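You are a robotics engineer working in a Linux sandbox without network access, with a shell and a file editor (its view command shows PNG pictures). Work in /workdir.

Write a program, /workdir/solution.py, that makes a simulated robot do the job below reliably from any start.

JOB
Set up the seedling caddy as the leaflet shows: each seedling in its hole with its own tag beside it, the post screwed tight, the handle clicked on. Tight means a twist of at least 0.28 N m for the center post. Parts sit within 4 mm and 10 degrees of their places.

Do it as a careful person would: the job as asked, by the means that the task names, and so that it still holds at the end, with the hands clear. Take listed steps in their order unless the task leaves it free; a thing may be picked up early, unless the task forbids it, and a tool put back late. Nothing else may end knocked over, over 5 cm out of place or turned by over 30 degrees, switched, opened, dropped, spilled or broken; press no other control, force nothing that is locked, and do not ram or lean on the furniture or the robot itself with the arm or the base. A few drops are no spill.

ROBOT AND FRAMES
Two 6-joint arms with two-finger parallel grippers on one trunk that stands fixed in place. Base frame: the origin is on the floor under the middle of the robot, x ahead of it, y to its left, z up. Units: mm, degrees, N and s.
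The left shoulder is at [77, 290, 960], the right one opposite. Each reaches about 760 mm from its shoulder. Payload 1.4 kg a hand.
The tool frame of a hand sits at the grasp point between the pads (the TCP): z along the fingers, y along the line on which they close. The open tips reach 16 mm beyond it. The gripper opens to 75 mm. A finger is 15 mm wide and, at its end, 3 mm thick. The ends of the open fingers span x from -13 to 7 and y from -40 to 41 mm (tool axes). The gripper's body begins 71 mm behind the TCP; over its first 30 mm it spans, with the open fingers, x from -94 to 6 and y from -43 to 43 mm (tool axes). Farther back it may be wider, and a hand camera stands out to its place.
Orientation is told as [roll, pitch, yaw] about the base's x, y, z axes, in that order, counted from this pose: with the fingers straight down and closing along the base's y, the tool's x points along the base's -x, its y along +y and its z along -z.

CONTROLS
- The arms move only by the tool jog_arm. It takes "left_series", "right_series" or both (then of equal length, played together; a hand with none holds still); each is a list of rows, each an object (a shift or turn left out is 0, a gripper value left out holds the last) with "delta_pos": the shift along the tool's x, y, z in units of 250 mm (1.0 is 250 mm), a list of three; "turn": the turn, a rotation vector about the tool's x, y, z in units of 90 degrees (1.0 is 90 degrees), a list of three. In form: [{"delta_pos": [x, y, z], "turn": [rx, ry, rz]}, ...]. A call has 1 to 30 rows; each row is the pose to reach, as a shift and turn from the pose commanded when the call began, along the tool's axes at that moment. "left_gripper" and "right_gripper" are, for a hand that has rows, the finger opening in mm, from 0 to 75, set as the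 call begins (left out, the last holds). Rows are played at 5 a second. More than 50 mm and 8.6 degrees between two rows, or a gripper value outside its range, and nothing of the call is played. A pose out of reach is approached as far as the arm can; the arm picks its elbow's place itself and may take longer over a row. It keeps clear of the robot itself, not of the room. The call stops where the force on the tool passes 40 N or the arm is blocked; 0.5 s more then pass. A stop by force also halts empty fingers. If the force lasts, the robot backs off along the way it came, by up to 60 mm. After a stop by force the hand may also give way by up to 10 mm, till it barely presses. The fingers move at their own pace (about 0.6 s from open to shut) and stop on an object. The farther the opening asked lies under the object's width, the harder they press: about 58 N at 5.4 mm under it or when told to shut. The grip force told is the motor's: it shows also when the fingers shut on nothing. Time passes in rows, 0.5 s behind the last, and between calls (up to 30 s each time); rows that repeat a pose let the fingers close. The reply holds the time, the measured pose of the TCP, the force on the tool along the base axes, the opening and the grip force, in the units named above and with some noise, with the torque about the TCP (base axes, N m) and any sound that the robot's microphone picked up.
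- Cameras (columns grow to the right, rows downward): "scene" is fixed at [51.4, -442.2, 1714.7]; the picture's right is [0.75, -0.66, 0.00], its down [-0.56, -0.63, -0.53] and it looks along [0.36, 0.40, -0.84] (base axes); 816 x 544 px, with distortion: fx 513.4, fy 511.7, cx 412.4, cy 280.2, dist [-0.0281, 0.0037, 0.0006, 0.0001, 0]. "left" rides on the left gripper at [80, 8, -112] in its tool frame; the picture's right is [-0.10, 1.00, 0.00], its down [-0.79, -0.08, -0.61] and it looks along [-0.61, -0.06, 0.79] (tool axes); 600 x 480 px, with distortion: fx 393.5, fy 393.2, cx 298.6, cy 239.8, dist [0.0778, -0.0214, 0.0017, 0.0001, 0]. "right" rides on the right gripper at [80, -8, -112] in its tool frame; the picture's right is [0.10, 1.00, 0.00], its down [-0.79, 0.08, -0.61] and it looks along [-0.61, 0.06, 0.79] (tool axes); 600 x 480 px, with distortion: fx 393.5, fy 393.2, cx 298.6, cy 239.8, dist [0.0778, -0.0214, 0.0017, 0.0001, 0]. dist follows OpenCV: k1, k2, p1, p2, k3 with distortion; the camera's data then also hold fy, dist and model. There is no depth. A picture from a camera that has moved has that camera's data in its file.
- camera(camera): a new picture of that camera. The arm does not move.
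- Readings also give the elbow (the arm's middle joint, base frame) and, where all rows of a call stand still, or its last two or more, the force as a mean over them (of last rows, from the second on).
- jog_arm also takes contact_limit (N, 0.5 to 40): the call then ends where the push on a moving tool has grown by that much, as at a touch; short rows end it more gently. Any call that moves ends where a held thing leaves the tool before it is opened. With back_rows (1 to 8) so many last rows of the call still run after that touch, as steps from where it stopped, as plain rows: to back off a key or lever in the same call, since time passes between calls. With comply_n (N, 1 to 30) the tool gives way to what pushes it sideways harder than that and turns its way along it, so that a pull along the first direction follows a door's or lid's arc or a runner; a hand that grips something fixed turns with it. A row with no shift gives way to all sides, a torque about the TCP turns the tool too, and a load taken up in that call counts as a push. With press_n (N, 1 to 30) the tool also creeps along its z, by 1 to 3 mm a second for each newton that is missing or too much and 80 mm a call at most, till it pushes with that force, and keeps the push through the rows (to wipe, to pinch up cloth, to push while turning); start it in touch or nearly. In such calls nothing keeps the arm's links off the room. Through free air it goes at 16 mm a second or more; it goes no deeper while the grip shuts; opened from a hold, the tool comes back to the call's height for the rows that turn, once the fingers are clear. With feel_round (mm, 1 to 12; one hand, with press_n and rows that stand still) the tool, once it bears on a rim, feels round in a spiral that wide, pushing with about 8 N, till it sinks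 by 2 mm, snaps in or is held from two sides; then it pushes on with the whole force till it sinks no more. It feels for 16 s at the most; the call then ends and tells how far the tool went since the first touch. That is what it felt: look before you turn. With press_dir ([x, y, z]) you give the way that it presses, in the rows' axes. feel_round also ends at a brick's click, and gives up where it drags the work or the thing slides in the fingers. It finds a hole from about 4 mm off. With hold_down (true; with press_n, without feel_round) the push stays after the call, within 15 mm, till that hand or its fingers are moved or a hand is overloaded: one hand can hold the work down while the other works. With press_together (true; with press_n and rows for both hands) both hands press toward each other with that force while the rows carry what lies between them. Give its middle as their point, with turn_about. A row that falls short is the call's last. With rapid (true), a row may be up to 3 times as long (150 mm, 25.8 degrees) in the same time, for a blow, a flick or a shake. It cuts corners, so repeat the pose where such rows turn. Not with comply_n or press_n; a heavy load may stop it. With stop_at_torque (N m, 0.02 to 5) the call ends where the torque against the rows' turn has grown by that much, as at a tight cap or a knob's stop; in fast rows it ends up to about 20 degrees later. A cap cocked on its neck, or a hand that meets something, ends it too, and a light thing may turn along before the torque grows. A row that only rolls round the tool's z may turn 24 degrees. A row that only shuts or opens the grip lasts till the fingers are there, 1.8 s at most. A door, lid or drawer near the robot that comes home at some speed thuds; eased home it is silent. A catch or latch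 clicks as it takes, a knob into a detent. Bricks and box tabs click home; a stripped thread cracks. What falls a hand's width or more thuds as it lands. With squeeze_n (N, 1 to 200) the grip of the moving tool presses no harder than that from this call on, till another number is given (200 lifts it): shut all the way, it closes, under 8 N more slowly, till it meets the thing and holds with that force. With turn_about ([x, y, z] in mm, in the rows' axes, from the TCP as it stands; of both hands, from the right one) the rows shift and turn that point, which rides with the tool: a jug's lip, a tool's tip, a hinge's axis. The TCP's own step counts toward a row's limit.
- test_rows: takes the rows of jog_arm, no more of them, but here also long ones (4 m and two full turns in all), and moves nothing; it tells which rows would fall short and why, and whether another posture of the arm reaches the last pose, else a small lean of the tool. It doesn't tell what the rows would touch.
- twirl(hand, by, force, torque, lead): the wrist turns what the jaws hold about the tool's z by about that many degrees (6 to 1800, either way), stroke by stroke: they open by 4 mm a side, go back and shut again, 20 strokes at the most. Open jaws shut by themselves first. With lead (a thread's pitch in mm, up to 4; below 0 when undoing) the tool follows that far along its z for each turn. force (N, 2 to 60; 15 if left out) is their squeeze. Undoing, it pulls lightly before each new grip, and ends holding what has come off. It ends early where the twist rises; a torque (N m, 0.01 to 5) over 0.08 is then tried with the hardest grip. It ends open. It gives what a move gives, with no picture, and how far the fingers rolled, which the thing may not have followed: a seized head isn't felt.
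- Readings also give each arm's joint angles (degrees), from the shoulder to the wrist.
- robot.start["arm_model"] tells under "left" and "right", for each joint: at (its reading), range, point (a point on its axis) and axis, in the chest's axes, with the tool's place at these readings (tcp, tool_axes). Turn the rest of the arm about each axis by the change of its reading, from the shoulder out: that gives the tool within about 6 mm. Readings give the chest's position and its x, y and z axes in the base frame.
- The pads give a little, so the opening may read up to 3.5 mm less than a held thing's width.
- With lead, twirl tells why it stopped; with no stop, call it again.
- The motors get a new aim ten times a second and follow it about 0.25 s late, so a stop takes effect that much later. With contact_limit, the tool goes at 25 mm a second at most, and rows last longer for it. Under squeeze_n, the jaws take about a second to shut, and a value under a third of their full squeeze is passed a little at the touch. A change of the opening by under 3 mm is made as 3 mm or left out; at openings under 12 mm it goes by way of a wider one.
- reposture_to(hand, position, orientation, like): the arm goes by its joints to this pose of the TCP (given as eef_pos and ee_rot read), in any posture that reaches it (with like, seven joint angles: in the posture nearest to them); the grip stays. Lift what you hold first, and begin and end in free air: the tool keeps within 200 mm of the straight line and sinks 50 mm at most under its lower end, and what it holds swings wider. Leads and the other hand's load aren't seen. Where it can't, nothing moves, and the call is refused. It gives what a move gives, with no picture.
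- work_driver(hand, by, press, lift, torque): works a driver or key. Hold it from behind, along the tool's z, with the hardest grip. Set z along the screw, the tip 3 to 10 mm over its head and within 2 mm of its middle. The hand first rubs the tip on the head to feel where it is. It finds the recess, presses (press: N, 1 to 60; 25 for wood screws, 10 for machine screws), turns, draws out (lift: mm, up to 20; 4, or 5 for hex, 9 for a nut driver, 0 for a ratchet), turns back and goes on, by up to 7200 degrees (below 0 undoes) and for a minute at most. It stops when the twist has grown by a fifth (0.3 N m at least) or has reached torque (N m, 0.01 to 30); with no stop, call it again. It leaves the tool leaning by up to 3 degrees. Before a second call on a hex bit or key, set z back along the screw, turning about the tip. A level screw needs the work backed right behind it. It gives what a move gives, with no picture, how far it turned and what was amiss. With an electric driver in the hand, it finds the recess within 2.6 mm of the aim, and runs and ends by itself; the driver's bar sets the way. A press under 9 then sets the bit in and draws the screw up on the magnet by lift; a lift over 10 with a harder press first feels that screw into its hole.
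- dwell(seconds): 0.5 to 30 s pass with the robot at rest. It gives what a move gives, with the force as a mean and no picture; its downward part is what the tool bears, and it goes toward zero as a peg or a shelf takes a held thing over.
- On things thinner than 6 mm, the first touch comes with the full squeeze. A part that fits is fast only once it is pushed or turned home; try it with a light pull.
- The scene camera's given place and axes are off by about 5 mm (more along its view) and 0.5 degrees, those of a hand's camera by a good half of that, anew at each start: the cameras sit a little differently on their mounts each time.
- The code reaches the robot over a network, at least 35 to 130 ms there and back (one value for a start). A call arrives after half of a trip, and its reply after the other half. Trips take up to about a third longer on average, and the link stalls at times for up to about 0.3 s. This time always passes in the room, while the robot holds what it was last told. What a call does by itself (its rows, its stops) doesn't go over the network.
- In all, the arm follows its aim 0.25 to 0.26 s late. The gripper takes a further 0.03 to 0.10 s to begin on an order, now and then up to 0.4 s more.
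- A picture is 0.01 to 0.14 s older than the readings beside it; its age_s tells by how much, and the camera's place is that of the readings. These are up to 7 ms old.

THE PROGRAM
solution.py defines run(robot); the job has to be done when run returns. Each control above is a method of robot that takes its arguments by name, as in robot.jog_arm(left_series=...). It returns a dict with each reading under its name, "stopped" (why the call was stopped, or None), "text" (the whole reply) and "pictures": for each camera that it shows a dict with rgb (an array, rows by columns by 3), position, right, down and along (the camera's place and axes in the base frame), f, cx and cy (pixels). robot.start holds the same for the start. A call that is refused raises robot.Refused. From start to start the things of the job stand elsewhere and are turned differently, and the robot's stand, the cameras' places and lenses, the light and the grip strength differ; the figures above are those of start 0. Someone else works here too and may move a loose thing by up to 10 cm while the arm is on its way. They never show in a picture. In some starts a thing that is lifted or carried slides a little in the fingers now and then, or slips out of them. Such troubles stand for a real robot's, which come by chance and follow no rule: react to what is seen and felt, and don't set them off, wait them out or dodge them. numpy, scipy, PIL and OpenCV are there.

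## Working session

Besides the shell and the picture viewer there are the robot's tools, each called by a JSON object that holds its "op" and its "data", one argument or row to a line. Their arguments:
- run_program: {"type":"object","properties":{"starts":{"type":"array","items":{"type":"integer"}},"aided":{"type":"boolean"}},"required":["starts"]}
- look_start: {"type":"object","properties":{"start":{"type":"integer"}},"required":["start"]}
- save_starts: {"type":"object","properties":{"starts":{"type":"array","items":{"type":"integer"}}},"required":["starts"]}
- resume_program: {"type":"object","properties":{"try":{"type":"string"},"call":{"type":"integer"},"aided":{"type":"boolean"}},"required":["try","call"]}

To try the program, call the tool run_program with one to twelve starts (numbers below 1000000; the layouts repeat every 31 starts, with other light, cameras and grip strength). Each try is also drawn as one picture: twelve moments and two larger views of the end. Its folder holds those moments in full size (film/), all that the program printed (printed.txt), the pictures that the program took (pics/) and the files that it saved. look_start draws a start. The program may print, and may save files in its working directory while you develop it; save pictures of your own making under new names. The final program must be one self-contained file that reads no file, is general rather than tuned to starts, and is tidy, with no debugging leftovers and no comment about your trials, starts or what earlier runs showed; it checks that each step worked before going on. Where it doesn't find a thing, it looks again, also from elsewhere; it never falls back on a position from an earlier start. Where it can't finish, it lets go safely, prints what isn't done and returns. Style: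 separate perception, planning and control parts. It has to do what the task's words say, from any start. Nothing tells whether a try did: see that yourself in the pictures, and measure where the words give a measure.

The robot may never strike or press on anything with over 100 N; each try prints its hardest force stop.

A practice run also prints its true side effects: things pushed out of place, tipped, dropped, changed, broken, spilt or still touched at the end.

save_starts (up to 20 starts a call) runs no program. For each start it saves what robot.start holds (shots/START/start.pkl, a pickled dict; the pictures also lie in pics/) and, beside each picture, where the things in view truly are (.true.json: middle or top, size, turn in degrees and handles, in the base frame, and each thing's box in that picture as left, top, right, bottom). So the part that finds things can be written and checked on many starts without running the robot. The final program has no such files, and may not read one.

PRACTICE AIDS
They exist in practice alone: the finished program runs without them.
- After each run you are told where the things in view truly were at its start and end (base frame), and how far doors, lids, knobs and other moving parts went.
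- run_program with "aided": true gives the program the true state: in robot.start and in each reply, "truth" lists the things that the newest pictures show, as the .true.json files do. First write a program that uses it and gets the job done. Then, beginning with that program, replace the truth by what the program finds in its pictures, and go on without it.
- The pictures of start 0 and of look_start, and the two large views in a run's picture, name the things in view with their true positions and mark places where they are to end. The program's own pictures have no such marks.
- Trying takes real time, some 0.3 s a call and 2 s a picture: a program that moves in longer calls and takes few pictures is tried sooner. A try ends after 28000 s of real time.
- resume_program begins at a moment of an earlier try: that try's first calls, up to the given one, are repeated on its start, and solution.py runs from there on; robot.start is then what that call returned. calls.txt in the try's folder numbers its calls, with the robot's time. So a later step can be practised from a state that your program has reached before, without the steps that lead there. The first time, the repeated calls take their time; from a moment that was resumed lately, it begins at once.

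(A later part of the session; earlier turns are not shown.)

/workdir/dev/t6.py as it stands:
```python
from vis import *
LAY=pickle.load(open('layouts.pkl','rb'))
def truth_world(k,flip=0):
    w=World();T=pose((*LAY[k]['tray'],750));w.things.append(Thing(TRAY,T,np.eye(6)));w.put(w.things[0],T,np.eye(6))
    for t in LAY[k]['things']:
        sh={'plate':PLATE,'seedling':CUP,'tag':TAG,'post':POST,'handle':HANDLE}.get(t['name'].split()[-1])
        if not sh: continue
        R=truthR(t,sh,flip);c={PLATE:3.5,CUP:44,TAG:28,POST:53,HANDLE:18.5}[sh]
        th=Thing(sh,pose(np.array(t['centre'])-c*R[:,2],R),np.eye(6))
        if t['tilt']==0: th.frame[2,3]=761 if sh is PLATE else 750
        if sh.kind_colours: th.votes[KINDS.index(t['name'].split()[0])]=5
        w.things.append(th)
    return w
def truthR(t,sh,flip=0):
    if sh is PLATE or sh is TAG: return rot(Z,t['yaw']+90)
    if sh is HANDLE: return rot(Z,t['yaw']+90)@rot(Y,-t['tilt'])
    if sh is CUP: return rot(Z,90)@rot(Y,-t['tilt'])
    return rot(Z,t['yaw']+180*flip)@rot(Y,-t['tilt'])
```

```bash
cd /workdir/dev; ls; wc -l src/*; cat build.sh; nproc
```

```text
ba.pkl
ba.py
ba2.pkl
ba2.py
ba3.py
ba4.py
base.py
body.py
body2.py
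build.sh
cal.pkl
cams.pkl
crop.py
dbg.py
e1.py
e2.py
e3.py
e4.py
e5.py
ed.py
ex1.py
ex2.py
ex3.py
ex4.py
ex5.py
ex6.py
fitlib.py
geo1.py
geo2.py
geo3.py
geo4.py
geo5.py
geo6.py
geo7.py
geo8.py
kin0.py
layouts.pkl
leaf.py
lg.sh
mock.py
mont.py
ob.py
ov.py
plateT.pkl
res.sh
sol.py
src
src_v1
src_v2
src_v3
src_v4
stroke.py
t.py
t1.py
t10.py
t11.py
t12.py
t13.py
t14.py
t15.py
t16.py
t17.py
t18.py
t19.py
t2.py
t20.py
t21.py
t22.py
t23.py
t24.py
t25.py
t26.py
t27.py
t28.py
t29.py
t3.py
t30.py
t31.py
t32.py
t4.py
t5.py
t6.py
t7.py
t8.py
t9.py
tagT.pkl
trayT.pkl
vis.py
   100 src/10_basics.py
   305 src/20_shapes.py
    79 src/30_kinematics.py
   353 src/40_perception.py
   110 src/45_calibration.py
   342 src/47_world.py
   383 src/50_planning.py
   518 src/60_control.py
   185 src/70_job.py
  2375 total
#!/bin/sh
# build.sh [extra files...]  -> /workdir/solution.py ; always refreshes dev/sol.py
cd /workdir/dev
cat src/*.py > sol.py
cat sol.py "$@" > ../solution.py
2
```

```bash
cd /workdir/dev; cat src/60_control*
```

```text
# ---------------------------------------------------------------------------------------------------
# Control: the joints are springs with friction, so commands lead the wanted readings and shake them loose
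# ---------------------------------------------------------------------------------------------------

class Arm:
    FRICTION = np.array([0.25, 1.0, 0.6, 0.8, 0.45, 0.45])
    STIFFNESS = np.radians([80, 75, 80, 14, 13, 13])
    DITHER = np.array([0.3, 1.3, -0.9, 1.1, 0.6, 0.7])
    ROWS = 30

    def __init__(self, robot, hand, calibration):
        self.robot, self.hand, self.side, self.calibration = robot, hand, SIDES[hand], calibration
        self.reply = robot.start
        self.command, self.command_known = self.read, False
        self.droop = np.array([0, -0.2, -0.25, 0, 0, 0])
        self.sounds = ""

    def reading(self, name):
        return self.reply[f"{self.hand}_{name}"]

    @property
    def read(self):
        axes = Rotation.from_euler("xyz", self.reading("ee_rot"), degrees=True).as_matrix() @ FINGERS_DOWN
        return joints_for(self.side, pose(self.reading("eef_pos"), axes))

    @property
    def opening(self):
        return self.reading("grip_width")

    @property
    def stance(self):
        return Stance(self.side, self.read, self.command, self.opening)

    @property
    def tool(self):
        return self.calibration.tool(self.stance)

    def readings_for(self, tools):
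        return np.clip(self.calibration.readings_for(self.side, tools), LOWEST - 3, HIGHEST)

    def take_picture(self):
        picture = self.robot.camera(camera=self.hand)["pictures"][self.hand]
        axes = Rotation.from_matrix(np.column_stack([picture[name] for name in ("right", "down", "along")])).as_matrix()
        read = joints_for(self.side, pose(picture["position"], axes) @ inverse(camera_mount(self.side)))
        command = np.clip(self.command, read - 2 * self.FRICTION, read + 2 * self.FRICTION)
        return View(picture), Stance(self.side, read, command, self.opening)

    def reset_command(self):
        """Commands the present pose outright. Rows count from the command, which is unknown after a stop."""
        self.command = self.read
        self.reply = self.robot.reposture_to(hand=self.hand, position=self.reading("eef_pos"), orientation=self.reading("ee_rot"),
                                             like=self.reading("joint angles"))
        self.command_known = True

    def play(self, commands, opening=None, **options):
        """Plays joint commands as rows."""
        commands = np.clip(commands, LOWEST - 6, HIGHEST + 1)
        if opening is not None:
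            options[f"{self.hand}_gripper"] = float(np.clip(opening, 0, 75))
        for first in range(0, len(commands), self.ROWS):
            chunk = commands[first:first + self.ROWS]
            steps = inverse(tool_at(self.side, self.command)) @ tool_at(self.side, chunk)
            options[f"{self.hand}_series"] = [{"delta_pos": (step[:3, 3] / 250).tolist(), "turn": (turn_of(step) / 90).tolist()}
                                              for step in steps]
            self.reply, self.command = self.robot.jog_arm(**options), chunk[-1]
            self.sounds += self.reply.get("heard") or ""
            if self.reply["stopped"]:
                self.command, self.command_known = self.read, "now the measured one" in self.reply["stopped"]
                if "torque grew" in self.reply["stopped"]:
                    return
                raise Trouble(f"the {self.hand} arm stopped: {self.reply['stopped']}")

    def follow(self, legs, extra=0.0, **options):
        """Passes through runs of joint readings, leading each joint by its friction and pausing between the runs."""
        commands = [self.command[None]]
        for leg in legs:
            if len(leg) > 1:
                lead = self.FRICTION * np.tanh(np.gradient(leg, axis=0) * (len(leg) - 1) / 0.5)
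                commands += [leg + self.droop + extra + 0.9 * lead]
        commands += [commands[-1][-1:]]
        self.play(self.playable(np.vstack(commands))[1:], **options)

    def playable(self, commands):
        """The commands, with more of them where a row would be too long."""
        pieces = [subdivided(self.side, pair, 45, 7.5)[1:] for pair in np.stack([commands[:-1], commands[1:]], 1)]
        return np.vstack([commands[:1], *(piece if len(piece) else end[None] for piece, end in zip(pieces, commands[1:]))])

    def travel(self, corners):
        if not self.command_known:
            self.reset_command()
        self.follow([subdivided(self.side, pair, 32, 6) for pair in np.stack([corners[:-1], corners[1:]], 1)])

    def slide(self, *tools, step=7.0):
        """Moves the tool along straight lines."""
        legs = []
        for start, end in zip((self.tool, *tools), tools):
            change = change_between(start, end)
            count = int(np.ceil(max(length(change[:3]) / step, length(change[3:]) / 4)))
            legs.append(self.readings_for(nudged(start, np.linspace(0, 1, count + 1)[:, None] * change)))
        self.follow(legs)

    def shake(self, commands, strengths):
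        """Plays each command with a swing of the dither, to and fro by turns."""
        swings = np.outer(strengths * (-1) ** np.arange(len(strengths)), self.DITHER)
        self.play(self.playable(np.vstack([self.command, np.repeat(commands + swings, 2, 0)]))[1:])

    def settle(self, tool, tolerance=1.0, point=np.zeros(3), tries=3):
        """Brings a point that rides with the tool to its place, within the tolerance if it can."""
        wanted = self.readings_for(tool)
        for _ in range(tries):
            if length((carry(self.tool, point) - carry(tool, point)) * (1, 1, 0.5)) < tolerance:
                break
            self.shake(wanted + self.droop, np.linspace(1, 0.5, 6))
            self.droop = np.clip(self.droop + 0.3 * (wanted - self.read), -self.FRICTION / 2, self.FRICTION / 2)

    def effort(self, joints, point, push):
        """How far the joints must be commanded beyond their readings to push down on a point."""
        true = joints + self.calibration.joint_errors(self.side, joints)
        return joint_torques(self.side, true, point, -push * Z) / self.STIFFNESS

    def lean(self, command):
        """Eases the command over to another while the hand is held in place by what it touches."""
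        steps = subdivided(self.side, np.array([self.command, command]), 12, 3)
        self.play(np.vstack([steps[1:], command]))

    def relax(self):
        self.lean(self.read)

    def set_fingers(self, opening, squeeze=200.0):
        """Opens or shuts the fingers, and waits till they rest."""
        self.play(np.tile(self.command, (5, 1)), opening, squeeze_n=squeeze)
        for _ in range(6):
            before = self.opening
            if abs(before - opening) < 3:
                break
            self.play(np.tile(self.command, (3, 1)))
            if abs(self.opening - before) < 0.4:
                break


class Worker:
    """Looks, fetches and sets down, with one arm at a time."""

    def __init__(self, robot):
        self.world = World()
        self.planner = Planner(self.world)
        self.arms = {side: Arm(robot, hand, self.world.calibration) for hand, side in SIDES.items()}
        self.arm = self.arms[1]
        self.held = self.plan = self.source = None
        self.spotter_out, self.refusals = False, 0

    @property
    def skin(self):
        hand = hand_skin(self.arm.side, self.arm.opening)
        return np.vstack([hand, carry(self.held.in_tool, self.held.shape.skin)]) if self.held else hand

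    def look(self):
        view, stance = self.arm.take_picture()
        Observer(self.world, view, stance).observe()
        return view.eye

    def use(self, side):
        if side != self.arm.side:
            self.park()
            self.arm = self.arms[side]

    def park(self):
        self.travel(self.planner.park(self.arm.side))

    def travel(self, joints):
        self.arm.travel(self.planner.route(self.arm.side, self.arm.read, joints, self.skin, [self.held]))

    def go(self, tool, opening=None):
        """Travels to a tool pose. The fingers narrow before the way, or widen after it."""
        if opening is not None and opening < self.arm.opening - 3:
            self.arm.set_fingers(opening)
        self.travel(self.arm.readings_for(tool))
        if opening is not None and opening > self.arm.opening + 3:
            self.arm.set_fingers(opening)

    def view(self, target, distance, earlier, without=(), toward=Z):
        """Looks at a point from somewhere new, with the arm in use if that can."""
        floor = BOARD_TOP + 140 * any(map(self.world.lacks, STOCK))
        for side in (self.arm.side,) if self.held else (self.arm.side, -self.arm.side):
            tool = self.planner.lookout(side, target, distance, earlier, floor, [*without, self.held], toward)
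            if tool is not None:
                self.use(side)
                self.go(tool, None if self.held else 75)
                earlier.append(self.look())
                return

    @contextlib.contextmanager
    def other_arm(self):
        """Changes to the free arm for a while. The arm in use stands still with what it holds."""
        arm, held = self.arm, self.held
        if held:
            held.frame = arm.tool @ held.in_tool
        self.world.stand_by(arm.stance)
        self.arm, self.held = self.arms[-arm.side], None
        try:
            yield
        finally:
            self.arm, self.held = arm, held
            self.world.stand_by(None)

    def call_spotter(self):
        """Sends the free arm to where it sees the held thing and the mouth of its berth from the side, if it can."""
        thing, mouth = self.held, carry(self.world.caddy @ self.plan.goal, self.plan.berth.depth * Z)
        with self.other_arm():
            tool = self.planner.side_view(self.arm.side, thing, mouth)
            if tool is not None:
                self.spotter_out = True
                self.go(tool)

    def dismiss_spotter(self):
        if self.spotter_out:
            with self.other_arm():
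                self.park()
            self.spotter_out = False

    def check(self):
        """Looks at the caddy, with the spotter if there is one. Returns whether the held thing was seen."""
        with self.other_arm() if self.spotter_out else contextlib.nullcontext():
            self.look()
        return self.held and self.world.just_saw(self.held)

    def transfer(self, thing, berth):
        for makeshift in (False, True):
            plan = Errand(self.planner, thing, berth, self.arm.side, makeshift).plan()
            if plan:
                return plan
        raise Trouble(f"there is no way to bring the {thing.name} to its place")

    def preview(self, thing, berth):
        """Looks at a berth from where the hand will be, for a thing that will hide it."""
        plan = self.transfer(thing, berth)
        self.use(plan.side)
        self.go(shifted(self.world.caddy @ plan.goal @ plan.grasp, (berth.depth + 25) * Z), 75)
        self.look()

    def approach(self, thing, berth):
        """Brings the open hand before a thing and looks at it there, till the plan suits what is seen."""
        for _ in range(4):
            plan, planned = self.transfer(thing, berth), inverse(self.world.bench) @ thing.frame
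            self.use(plan.side)
            self.go(shifted(thing.frame @ plan.grasp, STANDOFF * plan.way_in), plan.opening)
            self.look()
            if not self.world.just_saw(thing) or thing.kind != berth.kind:
                thing.doubted = True
                raise Trouble(f"the {berth.name} is not where it was")
            change = change_between(self.world.bench @ planned, thing.frame)
            if length(change[:3]) < 6 and length(change[3:]) < 6:
                return plan
        raise Trouble(f"the {thing.name} is not seen in one place")

    def grips(self, shape):
        return 0.75 * shape.width < self.arm.opening < shape.width + 3

    def grip(self, thing, berth):
        """Shuts the fingers on a thing in a way that suits its berth. Returns the plan."""
        plan = self.approach(thing, berth)
        arm, tool = self.arm, thing.frame @ plan.grasp
        arm.slide(tool)
        arm.settle(tool, 1.8)
        arm.set_fingers(0, thing.shape.squeeze)
        if not self.grips(thing.shape):
            thing.doubted = True
            raise Trouble(f"the fingers missed the {thing.name}")
        return plan

    def let_go(self, plan):
        self.arm.relax()
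        self.arm.set_fingers(plan.opening)
        self.held = None
        self.world.touch_caddy(0.6)
        self.arm.slide(shifted(self.arm.tool, STANDOFF * plan.way_out))
        self.look()

    def take(self, thing, berth):
        self.plan = self.grip(thing, berth)
        self.source = Berth(thing.shape, (inverse(self.world.caddy) @ thing.frame)[None], HOLDER_TOP * (thing.shape is TAG))
        tool = thing.frame @ self.plan.grasp
        off_aim = carry(inverse(self.arm.tool), tool[:3, 3]) * (1, 0, 1)
        thing.in_tool = thing.gripped = shifted(inverse(self.plan.grasp), off_aim)
        self.held, self.refusals = thing, 0
        for arm in self.arms.values():
            arm.sounds = ""
        self.arm.slide(shifted(tool, LIFT * Z))
        self.look()

    def drag(self, thing, shift, rise):
        """Slides the caddy by one of its parts. Pulling up by some rise keeps it from tipping."""
        goal = inverse(self.world.caddy) @ shifted(thing.frame, shift)
        plan = self.grip(thing, Berth(thing.shape, goal[None]))
        arm, start = self.arm, self.arm.tool
        shift = (self.world.caddy @ goal - thing.frame)[:3, 3]
        arm.slide(shifted(start, rise * Z), shifted(start, shift + rise * Z), step=5)
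        arm.settle(shifted(start, shift + rise * Z), 1.5)
        arm.slide(shifted(start, shift))
        self.world.move_caddy(pose((arm.tool - start)[:3, 3] * (1, 1, 0)))
        self.let_go(plan)

    def hover(self, height):
        """The tool pose that holds the thing so high over its goal."""
        return shifted(self.world.caddy @ self.plan.goal, height * Z) @ inverse(self.held.in_tool)

    def offset(self):
        """Where the held thing is, counted from its goal."""
        return (self.arm.tool @ self.held.in_tool - self.world.caddy @ self.plan.goal)[:3, 3]

    def has_slid(self):
        change = change_between(self.plan.grasp, inverse(self.held.in_tool))
        return length(change[:3]) > 6 or length(change[3:]) > 6

    def carry_over(self, berth):
        """Brings the held thing over its goal, and plans anew if it has slid in the fingers."""
        for _ in range(4):
            if not self.grips(self.held.shape):
                raise Trouble(f"the {self.held.name} has slipped out")
            if self.plan is None or self.has_slid():
                self.plan = None
                self.plan = self.transfer(self.held, berth)
            self.go(self.hover(self.plan.berth.depth + 20))
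            self.look()
            if self.world.base.doubted:
                raise Trouble("the caddy is not where it was")
            if not self.has_slid() and length(self.offset()[:2]) < 25:
                return
        raise Trouble(f"the {self.held.name} keeps sliding")

    def enter(self):
        """Pecks round the mouth of a berth till the held thing goes in."""
        arm, shape, depth = self.arm, self.held.shape, self.plan.berth.depth
        arm.slide(self.hover(depth + 6))
        if shape.needs_spotter:
            self.call_spotter()
        if self.spotter_out:
            self.check()
            tell(self.held, "spotted"); print("     hover", self.offset() - depth * Z)
        arm.settle(self.hover(depth + 6), 0.7 * shape.leeway, self.held.in_tool[:3, 3])
        misses, aim = [], np.zeros(3)
        for count in range(1, 25):
            arm.slide(shifted(self.hover(depth - 9), aim), step=4.5)
            print("     peck", aim[:2], self.offset() - depth * Z, arm.reading("contact_force"))
            beside = self.spotter_out and self.check() and length(self.offset()[:2]) > 4
            if self.spotter_out: tell(self.held, "spotted"); print("     seen", self.offset() - depth * Z)
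            if self.offset()[2] < depth - min(4.5, 0.55 * depth) and not beside:
                return
            misses.append(self.offset())
            up = shifted(self.hover(depth + 11), aim)
            if beside:
                up = shifted(arm.tool, (depth + 11 - self.offset()[2]) * Z)
            aim = aim + np.clip(0.7 * (likeliest_spot(misses, shape.leeway) - misses[-1]) * (1, 1, 0), -2 * shape.leeway, 2 * shape.leeway)
            aim = np.clip(aim, -7 * shape.leeway, 7 * shape.leeway)
            arm.slide(up, shifted(self.hover(depth + 11), aim))
            if count % shape.pecks_per_look == 0:
                self.world.touch_caddy(0.5)
                self.check()
            if self.has_slid():
                raise Trouble(f"the {self.held.name} has slid in the fingers")
        raise Trouble(f"the {self.held.name} does not go in")

    def lower(self):
        """Lowers the held thing till it bears. If it is stuck on the way it is not let go, unless that keeps happening."""
        arm = self.arm
        arm.slide(self.hover(-3))
        joints = arm.readings_for(self.hover(-3))
        arm.shake(joints + arm.effort(joints, carry(self.hover(0), self.held.in_tool[:3, 3]), 1.5), np.linspace(1, 0.5, 4))
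        print("     down", self.offset(), arm.reading("contact_force"))
        if length(self.offset()) > 6.5:
            self.check()
            print("     down again", self.offset()); tell(self.held)
            if length(self.offset()) > 6.5 and self.refusals < 2:
                self.refusals += 1
                raise Trouble(f"the {self.held.name} does not go down into its place")

    def set_down(self, berth):
        self.carry_over(berth)
        thing, plan = self.held, self.plan
        if plan.berth.depth:
            self.enter()
        self.lower()
        self.world.put(thing, self.world.caddy @ plan.goal, spread_of((2, 2, 1.5), (2, 2, 3)))
        self.let_go(plan)
        if self.spotter_out:
            self.check()
        self.dismiss_spotter()

    def lay_aside(self):
        """Sets the held thing down wherever that is easiest."""
        thing, side = self.held, self.arm.side
        berths = [self.source, *Errand(self.planner, thing, self.source, side).stopovers()]
        plans = [Errand(self.planner, thing, berth, side).search([], NEVER) for berth in berths]
        self.plan = min(filter(None, plans), key=lambda plan: plan.cost, default=None)
        self.set_down(self.plan.berth if self.plan else self.source)

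    def recover(self):
        """After a trouble: notes a lost thing, and gets the hand clear."""
        arm, thing = self.arm, self.held
        if not arm.command_known:
            arm.reset_command()
        arm.relax()
        if thing and thing.held and not self.grips(thing.shape):
            below = (*carry(arm.tool @ thing.in_tool, thing.shape.centre)[:2], BOARD_TOP)
            self.world.put(thing, shifted(thing.shape.resting(thing.shape.rests[0].tilt, 0.0), below), ASKEW)
        if not (thing and thing.held):
            self.held = None
            arm.set_fingers(max(arm.opening + 12, 30))
        if self.world.base:
            self.world.touch_caddy(2)
        self.dismiss_spotter()
        self.withdraw([self.held])

    def withdraw(self, without):
        self.arm.slide(self.planner.escape(self.arm.side, self.arm.tool, self.skin, without))


class Fitter(Worker):
    """Also screws the post and presses the handle on."""
    TWIST_STOP, TWIST, TWIST_SQUEEZE, HOLD_DOWN, MOST_TURNS = 0.45, 0.55, 42.0, 9.0, 8
    PUSHES = (12, 18, 24, 29, 34)

    def screw(self, post):
        """Turns the post stroke by stroke till it is tight."""
        side, grasps = self.planner.sweep(post)
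        span = self.planner.SWEEP_STEP * (len(grasps) - 1)
        self.use(side)
        middle = shifted(grasps[len(grasps) // 2], post.frame[:3, 3])
        self.go(self.planner.escape(side, middle, hand_skin(side, POST.opening), [post]), POST.opening)
        self.look()
        self.arm.slide(self.post_axis(post) @ grasps[len(grasps) // 2])
        for _ in range(int(self.MOST_TURNS * 360 / span)):
            self.arm.follow([self.arc(self.post_axis(post), grasps[0], 0, 7)])
            self.look()
            tell(post, "stroke")
            tight = self.stroke(self.post_axis(post), grasps[0], span)
            self.world.touch_caddy(1.5)
            if tight:
                self.withdraw([post])
                self.look()
                return
        raise Trouble("the post does not get tight")

    def post_axis(self, post):
        if not self.world.just_saw(post):
            raise Trouble("the post is not seen on the stud")
        height = np.clip(carry(inverse(self.world.caddy), post.frame[:3, 3])[2], POST_SEAT, POST_SEAT + THREAD)
        return pose(carry(self.world.caddy, height * Z))

    def swing(self, grasp):
        """How far the hand has come round, clockwise from a grasp."""
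        return wrapped(heading(grasp[:3, 1]) - heading(self.arm.tool[:3, 1]) - 90) + 90

    def arc(self, axis, grasp, end, step):
        angles = np.linspace(self.swing(grasp), end, int(abs(end - self.swing(grasp)) / step) + 2)
        return self.arm.readings_for(axis @ pose(axes=rot(Z, -angles)) @ grasp)

    def stroke(self, axis, grasp, span):
        """Grips, turns and lets go. Returns whether the post is tight."""
        arm, tight = self.arm, False

        def twist(end, step, **options):
            """Turns while pushing down, which keeps the caddy from turning along. Returns the twist at the end."""
            joints = self.arc(axis, grasp, min(end, span), step)
            push = arm.effort(joints, carry(axis, POST_GRIP * Z), self.HOLD_DOWN)
            arm.follow([joints], push, **options)
            print("     twist", self.swing(grasp), arm.reading("torque"), arm.reading("contact_force"), arm.opening)
            return arm.reading("torque")[2]

        if length((arm.tool - axis @ grasp)[:3, 3]) > 6:
            arm.slide(axis @ grasp)
        arm.settle(axis @ grasp, 2.0)
        arm.set_fingers(0, self.TWIST_SQUEEZE)
        if not self.grips(POST):
            raise Trouble("the fingers missed the post")
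        for _ in range(30):
            if tight or self.swing(grasp) > span - 8:
                break
            felt = twist(self.swing(grasp) + 5, 2.5)
            tight = felt > self.TWIST
            if felt < self.TWIST / 2:
                twist(span, self.planner.SWEEP_STEP, stop_at_torque=self.TWIST_STOP)
        arm.relax()
        arm.set_fingers(POST.opening)
        return tight

    def press(self, handle):
        """Pushes on the handle with the shut fingertips, harder and harder till it clicks."""
        side, tool = self.planner.push(carry(handle.frame, HANDLE_TOP * Z), [handle])
        on_handle = inverse(pose(carry(handle.frame, HANDLE_TOP * Z))) @ tool
        self.use(side)
        arm = self.arm
        self.go(shifted(tool, LIFT * Z), 40)
        self.look()
        if not self.world.just_saw(handle):
            raise Trouble("the handle is not seen on the post")
        top = carry(self.world.caddy @ HANDLE_LOOSE.poses[0], HANDLE_TOP * Z)
        tool = shifted(on_handle, top)
        arm.set_fingers(0, 20)
        arm.slide(shifted(tool, 4 * Z))
        arm.settle(shifted(tool, 4 * Z), 1.5, FINGERTIP * Z)
        joints = arm.readings_for(shifted(tool, -2 * Z))
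        for push in self.PUSHES:
            arm.lean(joints + arm.effort(joints, top, push))
            print("     push", push, off(arm, tool, FINGERTIP * Z), arm.reading("contact_force"))
            if self.clicked:
                break
        arm.relax()
        self.world.touch_caddy(1.5)
        arm.slide(shifted(tool, LIFT * Z))
        arm.set_fingers(40)
        self.look()

    @property
    def clicked(self):
        return any(sound in arm.sounds for arm in self.arms.values() for sound in ("snap", "click"))
```

```bash
cd /workdir/dev; cat src/70_job*; cat dbg.py; cat e1.py; cat mock.py
```

```text
# ---------------------------------------------------------------------------------------------------
# The job
# ---------------------------------------------------------------------------------------------------

class Job(Fitter):
    TRIES = 8
    FAR, PULL = 530.0, 45.0
    SPOTS = {1: ((30, 320), (-140, 270)), -1: ((50, -260), (70, -420), (-130, -230), (-130, -320))}
    HAUNTS = {TAG: ((-130, -230), (-130, -320)), CUP: ((50, -260), (70, -420), (60, -540), (-50, -330)),
              PLATE: ((30, 320),), POST: ((-140, 270), (-60, 400)), HANDLE: ((-140, 270), (-200, 370), (-60, 450))}
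    SLANTS = (Z - 0.7 * X, Z - 0.4 * X + 0.5 * Y, Z - 0.4 * X - 0.5 * Y, Z)

    def __init__(self, robot):
        super().__init__(robot)
        self.mishaps = (Trouble, robot.Refused)
        self.tours_in_vain = 0

    def survey(self):
        """Finds the tray, calibrates each arm on it, and looks over each arm's side of the bench."""
        for side in (1, -1):
            self.arm = self.arms[side]
            self.park()
        for x, y in ((480, 80), (480, -80), (480, 240), (400, 80), (600, 80)):
            if not self.world.base:
                self.view(np.array([x, y, BOARD_TOP]), 430, [])
        if not self.world.base:
            raise Trouble("the tray is not in sight")
        for side in (-1, 1):
            self.use(side)
            earlier = []
            for distance in (380, 300, 340, 290):
                self.view(carry(self.world.caddy, 30 * Z), distance, earlier, [self.world.base])
            self.world.calibration.copy_landmark(TRAY, BENCH)
            for spot in self.SPOTS[side]:
                self.view(carry(self.world.bench, (*spot, 20)), 320, [], self.world.things, self.SLANTS[0])

    def unclear(self):
        return [thing for thing in self.world.things if thing.doubted or thing.shape.kind_colours and not thing.kind]

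    def tour(self):
        """Spots and slants for a search: first where the missing things are mostly kept, then all over the bench."""
        if self.tours_in_vain >= 2:
            return
        for slant in self.SLANTS[1:]:
            for shape, spots in self.HAUNTS.items():
                yield from ((spot, slant) for spot in spots if self.world.lacks(shape))
        for slant in self.SLANTS[::3]:
            for y in range(-540, 460, 165):
                yield from (((x, y), slant) for x in ((-160, 0, 130) if y % 2 else (130, 0, -160)))
        self.tours_in_vain += 1

    def take_stock(self):
        """Looks again till each thing is known: first where an unclear one was, then elsewhere."""
        world, eyes, tour = self.world, {}, self.tour()
        slants = collections.defaultdict(lambda: list(self.SLANTS))
        while self.unclear() or any(map(world.lacks, STOCK)):
            thing = next((thing for thing in self.unclear() if slants[thing]), None)
            if thing:
                distance = 230 if thing not in eyes and not thing.is_landmark else 330
                self.view(thing.middle, distance, eyes.setdefault(thing, []), [thing], slants[thing].pop(0))
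                continue
            spot, slant = next(tour, (None, None))
            if spot is None:
                missing = [shape.name for shape in STOCK if world.lacks(shape)] or ["kind of a seedling or tag"]
                raise Trouble(f"the {missing[0]} is not to be seen")
            self.view(carry(world.bench, (*spot, 20)), 340, [], world.things, slant)

    def choose(self, berth):
        """The thing for a berth: one that is on the caddy already, or else of twins the left one for the left berth."""
        world = self.world
        twins = [other for other in CUP_BERTHS + TAG_BERTHS if other.name == berth.name and other is not berth]
        things = [thing for thing in world.all(berth.shape) if thing.kind == berth.kind]
        for twin in twins:
            gaps = [twin.miss(world.caddy, thing.frame)[0] for thing in things]
            if min(gaps, default=NEVER) < 20:
                things.pop(np.argmin(gaps))
        if not things:
            for thing in world.all(berth.shape):
                thing.votes *= thing.settled
            raise Trouble(f"no {berth.name} is left")
        leftward = np.sign(sum(berth.poses[0, 1, 3] - twin.poses[0, 1, 3] for twin in twins))
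        return max(things, key=lambda thing: (berth.miss(world.caddy, thing.frame)[0] < 20,
                                              world.over_caddy(thing.middle), leftward * thing.middle[1]))

    def fill(self, berth):
        """Carries the right thing, by stopovers if need be, till it is seen in the berth."""
        if self.held and (self.plan is None or berth is PLATE_BERTH):
            self.lay_aside()
        for _ in range(6):
            self.take_stock()
            if not self.held:
                thing = self.choose(berth)
                thing.settled = berth.holds(self.world.caddy, thing)
                if thing.settled:
                    return thing
                if berth is PLATE_BERTH and not self.world.over_caddy(thing.middle):
                    self.preview(thing, berth)
                self.take(thing, berth)
            self.set_down(berth)
        raise Trouble(f"the {berth.name} does not sit in its place")

    def lay_plate(self):
        self.fill(PLATE_BERTH)
        self.world.cover()

    def draw_near(self):
        """Slides a far caddy nearer, so that the hand gets to the far sockets without touching the plants."""
        self.take_stock()
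        if self.world.caddy[0, 3] > self.FAR:
            shift = self.planner.free_shift((self.world.bench - self.world.caddy)[:3, 3] * (1, 1, 0) - self.PULL * X)
            self.drag(self.world.base, shift, 0)

    def fit_post(self):
        self.take_stock()
        if not self.world.one(POST).settled:
            self.fill(POST_LOOSE)
        post = self.world.one(POST)
        self.screw(post)
        if not POST_BERTH.holds(self.world.caddy, post):
            raise Trouble("the post is not down on the plate")

    def put_back(self):
        """Slides the caddy back to where it stood."""
        for _ in range(2):
            self.take_stock()
            shift = self.planner.free_shift((self.world.bench - self.world.caddy)[:3, 3] * (1, 1, 0))
            if length(shift) > 4:
                self.drag(self.world.one(POST), shift, 8)

    def fit_handle(self):
        self.press(self.fill(HANDLE_LOOSE))
        if not self.clicked:
            raise Trouble("the handle has not clicked")

    def inspect(self):
        """Looks at the caddy afresh, and mends what is out of place."""
        world, earlier = self.world, []
        for thing in world.all(CUP) + world.all(TAG):
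            thing.doubted, thing.settled = True, False
        for slant in self.SLANTS[:3]:
            self.view(carry(world.caddy, 60 * Z), 300, earlier, world.things, slant)
        for berth in CUP_BERTHS + TAG_BERTHS:
            self.fill(berth)
        for berth in (POST_BERTH, HANDLE_BERTH):
            if not berth.holds(world.caddy, world.one(berth.shape)):
                raise Trouble(f"the {berth.name} does not sit in its place")

    def clear_hands(self):
        if self.held:
            self.lay_aside()
        self.park()

    def persist(self, step):
        """Tries a step again after each trouble. Returns whether it got done."""
        for attempt in range(self.TRIES):
            try:
                if attempt:
                    self.recover()
                step()
                return True
            except self.mishaps as trouble:
                print(f"Trouble: {trouble}")
        return False

    def steps(self):
        """The steps in the leaflet's order, each with its name."""
        return [("find the parts", self.survey), ("lay the plate on the tray", self.lay_plate),
                ("bring the caddy within reach", self.draw_near),
                *((f"set a {berth.name}", functools.partial(self.fill, berth)) for berth in CUP_BERTHS + TAG_BERTHS),
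                ("screw the post tight", self.fit_post), ("put the caddy where it stood", self.put_back),
                ("click the handle on", self.fit_handle), ("check the caddy", self.inspect)]

    def work(self):
        left = self.steps()
        while left and self.persist(left[0][1]):
            left.pop(0)
        if not self.persist(self.clear_hands):
            left.append(("take the hand away", None))
        print("Not done: " + "; ".join(name for name, _ in left) if left else "The caddy is set up.")


def run(robot):
    Job(robot).work()


# ---- dev only ----
import pickle, time, io, base64, zlib, os
import builtins
def print(*a,**k):
    with open('log.txt','a') as f: builtins.print(*a,file=f)
np.set_printoptions(precision=2,suppress=True,linewidth=190)
SHAPES={s.name:s for s in (TRAY,PLATE,CUP,TAG,POST,HANDLE,BENCH,TRUNK)}
BERTHS=[PLATE_BERTH,*CUP_BERTHS,*TAG_BERTHS,POST_BERTH,HANDLE_BERTH,HANDLE_ANY_WAY,POST_LOOSE,HANDLE_LOOSE]
CLASSES={c.__name__:c for c in list(globals().values()) if isinstance(c,type) and c.__module__==__name__}
class DBG: robot=None;calls=0;truth=None;pics=0;t0=time.time();job=None;quiet=False;fits=[];log=[]
class Pk(pickle.Pickler):
    def persistent_id(s,o):
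        if isinstance(o,Shape): return ('s',o.name)
        if o is DBG.robot: return ('r',)
        if DBG.robot is not None and o is DBG.robot.Refused: return ('f',)
        if isinstance(o,type) and o.__name__ in CLASSES: return ('c',o.__name__)
        for i,b in enumerate(BERTHS):
            if o is b: return ('b',i)
class Up(pickle.Unpickler):
    def persistent_load(s,p): return (DBG.robot.Refused if DBG.robot else Trouble) if p[0]=='f' else SHAPES[p[1]] if p[0]=='s' else DBG.robot if p[0]=='r' else BERTHS[p[1]] if p[0]=='b' else CLASSES[p[1]]
def dumps(o):
    f=io.BytesIO();Pk(f).dump(o);return f.getvalue()
def mark(name,*extra):
    open('mark_%s.pkl'%name,'wb').write(dumps((DBG.calls,DBG.job,extra)));print('MARK',name,'call',DBG.calls)
def restore(robot,blob):
    DBG.robot=Spy(robot);DBG.calls,DBG.job,extra=Up(io.BytesIO(zlib.decompress(base64.b64decode(blob)))).load();return (DBG.job,*extra)
class Spy:
    def __init__(s,r): s.r=r;s.Refused=r.Refused;s.start={k:v for k,v in r.start.items() if k not in('pictures','truth')}
    def __getattr__(s,n):
        def f(**k):
            r=getattr(s.r,n)(**k);DBG.calls+=1;DBG.last=r
            if n=='camera': DBG.truth=r.get('truth');DBG.pic=r['pictures'][k['camera']];return r
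            DBG.clock=r.get('clock')
            snd={k:v for k,v in r.items() if not k.startswith(('left','right','chest','clock','text','stopped','pictures','truth','stops'))}
            if r.get('stopped') or snd: print('   !',DBG.calls,r.get('stopped'),snd)
            return {k:v for k,v in r.items() if k not in('pictures','truth')}
        return f
def true_err(w,t):
    T=DBG.truth or [];b=[x for x in T if 'board' in x['name']]
    if b: DBG.board=np.array(b[0]['centre'],float)
    c=[x for x in T if t.shape.name in x['name']]
    if not c or not hasattr(DBG,'board'): return ''
    m=carry(inverse(w.bench)@t.frame,{CUP:44*Z,PLATE:3.5*Z}.get(t.shape,t.shape.centre))
    o=np.array([DBG.board[0]+20,DBG.board[1],750]);x=min(c,key=lambda x:length(x['centre']-o-m))
    return 'true %s yaw %s tilt %s err %s'%(x['centre']-o,x.get('yaw'),x.get('tilt'),m-(x['centre']-o))
def tell(t,tag=''):
    w=DBG.job.world;f=inverse(w.bench)@t.frame
    print('  ',tag,t.name,'seen' if w.just_saw(t) else 'UNSEEN',f[:3,3],'yaw %.1f tilt %.1f'%(heading(f[:3,0]),t.tilt),true_err(w,t))
def overlay(w,v):
    im=np.clip(v.rgb,0,255).astype(np.uint8).copy();im=cv2.resize(im,None,fx=2,fy=2,interpolation=cv2.INTER_CUBIC)
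    for t in w.things:
        for u in v.pixels(edges_of(v,t.shape,t.frame,w.solids([t]))[0]): cv2.circle(im,tuple(np.round((u+.5)*2-.5).astype(int).tolist()),1,(0,255,255) if w.just_saw(t) else (255,0,0),-1)
    return im
_measure=Observer.measure
def measure(s,t,*a,**k):
    f=_measure(s,t,*a,**k);DBG.fits.append((t,f));return f
Observer.measure=measure
_observe=Observer.observe
def observe(s):
    w=s.world;DBG.fits=[];t0=time.time()
    if DBG.keep: open('obs_%03d.pkl'%(w.pictures+1),'wb').write(dumps((w,DBG.pic,s.stance,DBG.truth)))
    _observe(s)
    print(' pic %d c%d %s %.1fs'%(w.pictures,DBG.calls,'LR'[s.stance.side<0],time.time()-t0),len(w.things),''.join(t.shape.name[:2].title() for t in w.things if w.just_saw(t)),'|',' '.join('%s:%d/%d'%(t.shape.name[:2],f.agreed,f.seen) for t,f in DBG.fits if f.seen>12 and (f.quality<.7 or t.in_tool is not None or t.is_landmark)),'DOUBT '+','.join(t.name for t in w.things if t.doubted) if any(t.doubted for t in w.things) else '')
    cv2.imwrite('ov_%03d.jpg'%w.pictures,overlay(w,s.view)[:760,:,::-1],[1,85])
DBG.keep=True
Observer.observe=observe
def begin(robot):
    DBG.robot=Spy(robot);DBG.job=Job(DBG.robot);return DBG.job
def off(arm,tool,point=np.zeros(3)): return np.r_[carry(arm.tool,point)-carry(tool,point),change_between(tool,arm.tool)[3:]]

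def wrap(cls,name,after=None,before=None):
    f=getattr(cls,name)
    def g(s,*a,**k):
        if before: before(s,*a)
        r=f(s,*a,**k)
        if after: after(s,r,*a)
        return r
    setattr(cls,name,g)
def _plan(s,p,thing,berth):
    a=(thing.frame@p.grasp)[:3,2];b=(s.world.caddy@p.goal@p.grasp)[:3,2]
    print('PLAN t=%.0f'%DBG.clock,thing.name,'LR'[p.side<0],'cost %.1f tilt %.0f>%.0f az %.0f>%.0f'%(p.cost,angle_between(a,-Z),angle_between(b,-Z),heading(a),heading(b)),p.goal[:3,3],'' if p.berth is berth else 'STOPOVER');tell(thing,'before')
wrap(Worker,'approach',_plan)
wrap(Worker,'take',lambda s,r,t,b:(print('    width',s.arm.opening,s.arm.reading('finger_force'),change_between(inverse(s.plan.grasp),t.in_tool)),tell(t,'held')))
wrap(Worker,'set_down',lambda s,r,b:tell(DBG.carried,'after'),lambda s,b:setattr(DBG,'carried',s.held))
def go_on(j,first,last=99):
    w=j.world
    for i,(name,step) in list(enumerate(j.steps()))[first:last]:
        print('STEP',i,name,'t=%.0f'%getattr(DBG,'clock',0),'real %.0f'%(time.time()-DBG.t0))
        if not j.persist(step): print('FAILED',name);break
        if i==0:
            for t in w.things[1:]: tell(t)
        mark('s%d'%(i+1))
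    j.persist(j.clear_hands)
    if DBG.truth:
        for t in w.things[1:]: tell(t)
    print('END t=%.0f real %.0f'%(DBG.clock,time.time()-DBG.t0))
wrap(Worker,'drag',lambda s,r,t,shift,rise:(print('   dragged',shift),tell(s.world.base)))
def run(robot):
    j=begin(robot);go_on(j,0)
"""Control-flow smoke test: ideal arms, truth in place of pictures.  mock.py LAYOUT..."""
import sys,pickle,time,builtins
exec(open('/workdir/dev/sol.py').read())
src=open('/workdir/dev/t6.py').read().replace('from vis import *','');exec(src)
def tell(*a): pass
def off(*a): return 0
LOG=[]
def print(*a):
    if not str(a[0]).startswith(' '): LOG.append(' '.join(map(str,a)))
class Fake:
    class Refused(Exception): pass
    def __init__(s):
        s.T={'left':pose((300,134,967),FINGERS_DOWN),'right':pose((258,-472,1027),FINGERS_DOWN)};s.o={'left':75.,'right':75.};s.n=0;s.tw=0;s.job=None;s.heard=None;s.start=s.reply()
    def reply(s):
        r={'stopped':None,'heard':s.heard};s.heard=None
        for h,T in s.T.items():
            r[h+'_eef_pos']=list(T[:3,3]);r[h+'_ee_rot']=list(Rotation.from_matrix(T[:3,:3]@FINGERS_DOWN).as_euler('xyz',degrees=True))
            r[h+'_grip_width']=s.o[h];r[h+'_torque']=[0,0,0.6*(s.tw>2)];r[h+'_contact_force']=[0,0,0];r[h+'_joint angles']=[0]*7
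        return r
    def reposture_to(s,**k): return s.reply()
    def jog_arm(s,**k):
        s.n+=1
        for h in s.T:
            if h+'_series' in k:
                rows=k[h+'_series'];assert 1<=len(rows)<=30
                P=np.array([np.eye(4)]+[pose(np.array(r['delta_pos'])*250,turn(np.array(r['turn'])*90)) for r in rows]);c=change_between(P[:-1],P[1:])
                assert length(c[:,:3]).max()<50 and length(c[:,3:]).max()<8.6
                s.T[h]=s.T[h]@P[-1];s.tw+='stop_at_torque' in k
                if h+'_gripper' in k:
                    s.o[h]=k[h+'_gripper']
                    if s.o[h]==0:
                        tool=s.job.arm.tool;t=min(s.job.world.things[1:],key=lambda t:length(carry(t.frame,t.shape.grasps[:,:3,3])-tool[:3,3]).min());s.o[h]=t.shape.width-1
                        if k['squeeze_n']==20: s.heard='snap'
        return s.reply()
def look(s):
    w=s.world;w.pictures+=1
    if not w.things:
        t=truth_world(K);w.things=t.things
        for x in w.things[:2]+[t.one(PLATE)]: w.put(x,x.frame,np.eye(6))
    for t in w.things:
        t.last_seen=w.pictures;t.doubted=False
        if t.held: t.frame=w.calibration.tool(w.bystander or s.arm.stance)@t.in_tool
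        elif t.shape is POST and s.arm.robot.tw>2 and not t.frame[2,3]<799: t.frame=w.caddy@POST_BERTH.poses[0]
        elif t.shape is HANDLE and s.clicked: t.frame=w.caddy@HANDLE_BERTH.poses[0]
    return w.calibration.camera(s.arm.stance)[:3,3]
Worker.look=look
_cs=Worker.call_spotter
def cs(s):
    _cs(s)
    if s.spotter_out:
        d=s.world.calibration.camera(s.arms[-s.arm.side].stance)[:3,3]-s.held.frame[:3,3];LOG.append('(%d,%d,%d)'%(length(d),heading(d),90-angle_between(d,Z)))
    else: LOG.append('(no spotter)')
Worker.call_spotter=cs
_eff=Arm.effort
Arm.effort=lambda s,*a:0*_eff(s,*a)
Arm.FRICTION=Arm.FRICTION*0.05;Arm.DITHER=Arm.DITHER*0.01
if __name__=='__main__':
  for K in map(int,sys.argv[1:]):
    t0=time.time();r=Fake();r.job=Job(r);LOG.clear();r.job.work();builtins.print(K,r.n,'%.0fs'%(time.time()-t0),' '.join(LOG)[:420],flush=True)
```

```bash
cd /workdir/dev; for i in 1 2 6 7 12 14 16 21 24 ; do python3 mock.py $i 2>&1 | tail -4; done; ./build.sh dbg.py e1.py
```

```text
1 311 8s (324,-120,30) (294,120,30) (355,-119,37) (385,119,37) (324,-119,30) (324,119,30) (294,120,30) (322,-89,15) The caddy is set up.
2 339 9s (324,-119,30) (294,120,30) (355,-119,37) (385,119,37) (324,-119,30) (324,120,30) (294,120,30) (353,-89,22) The caddy is set up.
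6 315 9s (324,-120,30) (294,119,30) (325,-119,37) (294,-119,30) (294,-120,30) (294,-120,30) (293,-59,22) (234,-89,30) The caddy is set up.
7 355 13s (294,119,30) (294,120,30) (355,-119,37) (355,119,37) (355,119,37) (324,120,30) (294,120,30) (294,-89,30) The caddy is set up.
12 161 2s Trouble: the tag is not to be seen Trouble: the tag is not to be seen Trouble: the tag is not to be seen Trouble: the tag is not to be seen Trouble: the tag is not to be seen Trouble: the tag is not to be seen Trouble: the tag is not to be seen Trouble: the tag is not to be seen Not done: lay the plate on the tray; bring the caddy within reach; set a mustard seedling; set a collard seedling; set a kohlrabi seedling; 
14 322 10s (354,-120,29) (355,-119,37) (324,119,30) (294,-119,30) (294,-120,30) (294,-119,30) (294,-119,30) (234,-104,30) The caddy is set up.
16 291 9s (294,119,30) (354,119,29) (355,119,37) (355,119,37) (294,119,30) (295,119,30) (295,-89,37) The caddy is set up.
21 172 2s Trouble: the post is not to be seen Trouble: the post is not to be seen Trouble: the post is not to be seen Trouble: the post is not to be seen Trouble: the post is not to be seen Trouble: the post is not to be seen Trouble: the post is not to be seen Trouble: the post is not to be seen Not done: lay the plate on the tray; bring the caddy within reach; set a mustard seedling; set a collard seedling; set a kohlrabi se
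24 337 11s (324,-119,30) (294,120,30) (355,-119,37) (385,119,37) (324,-119,30) (324,120,30) (294,120,30) (264,-134,30) The caddy is set up.
```

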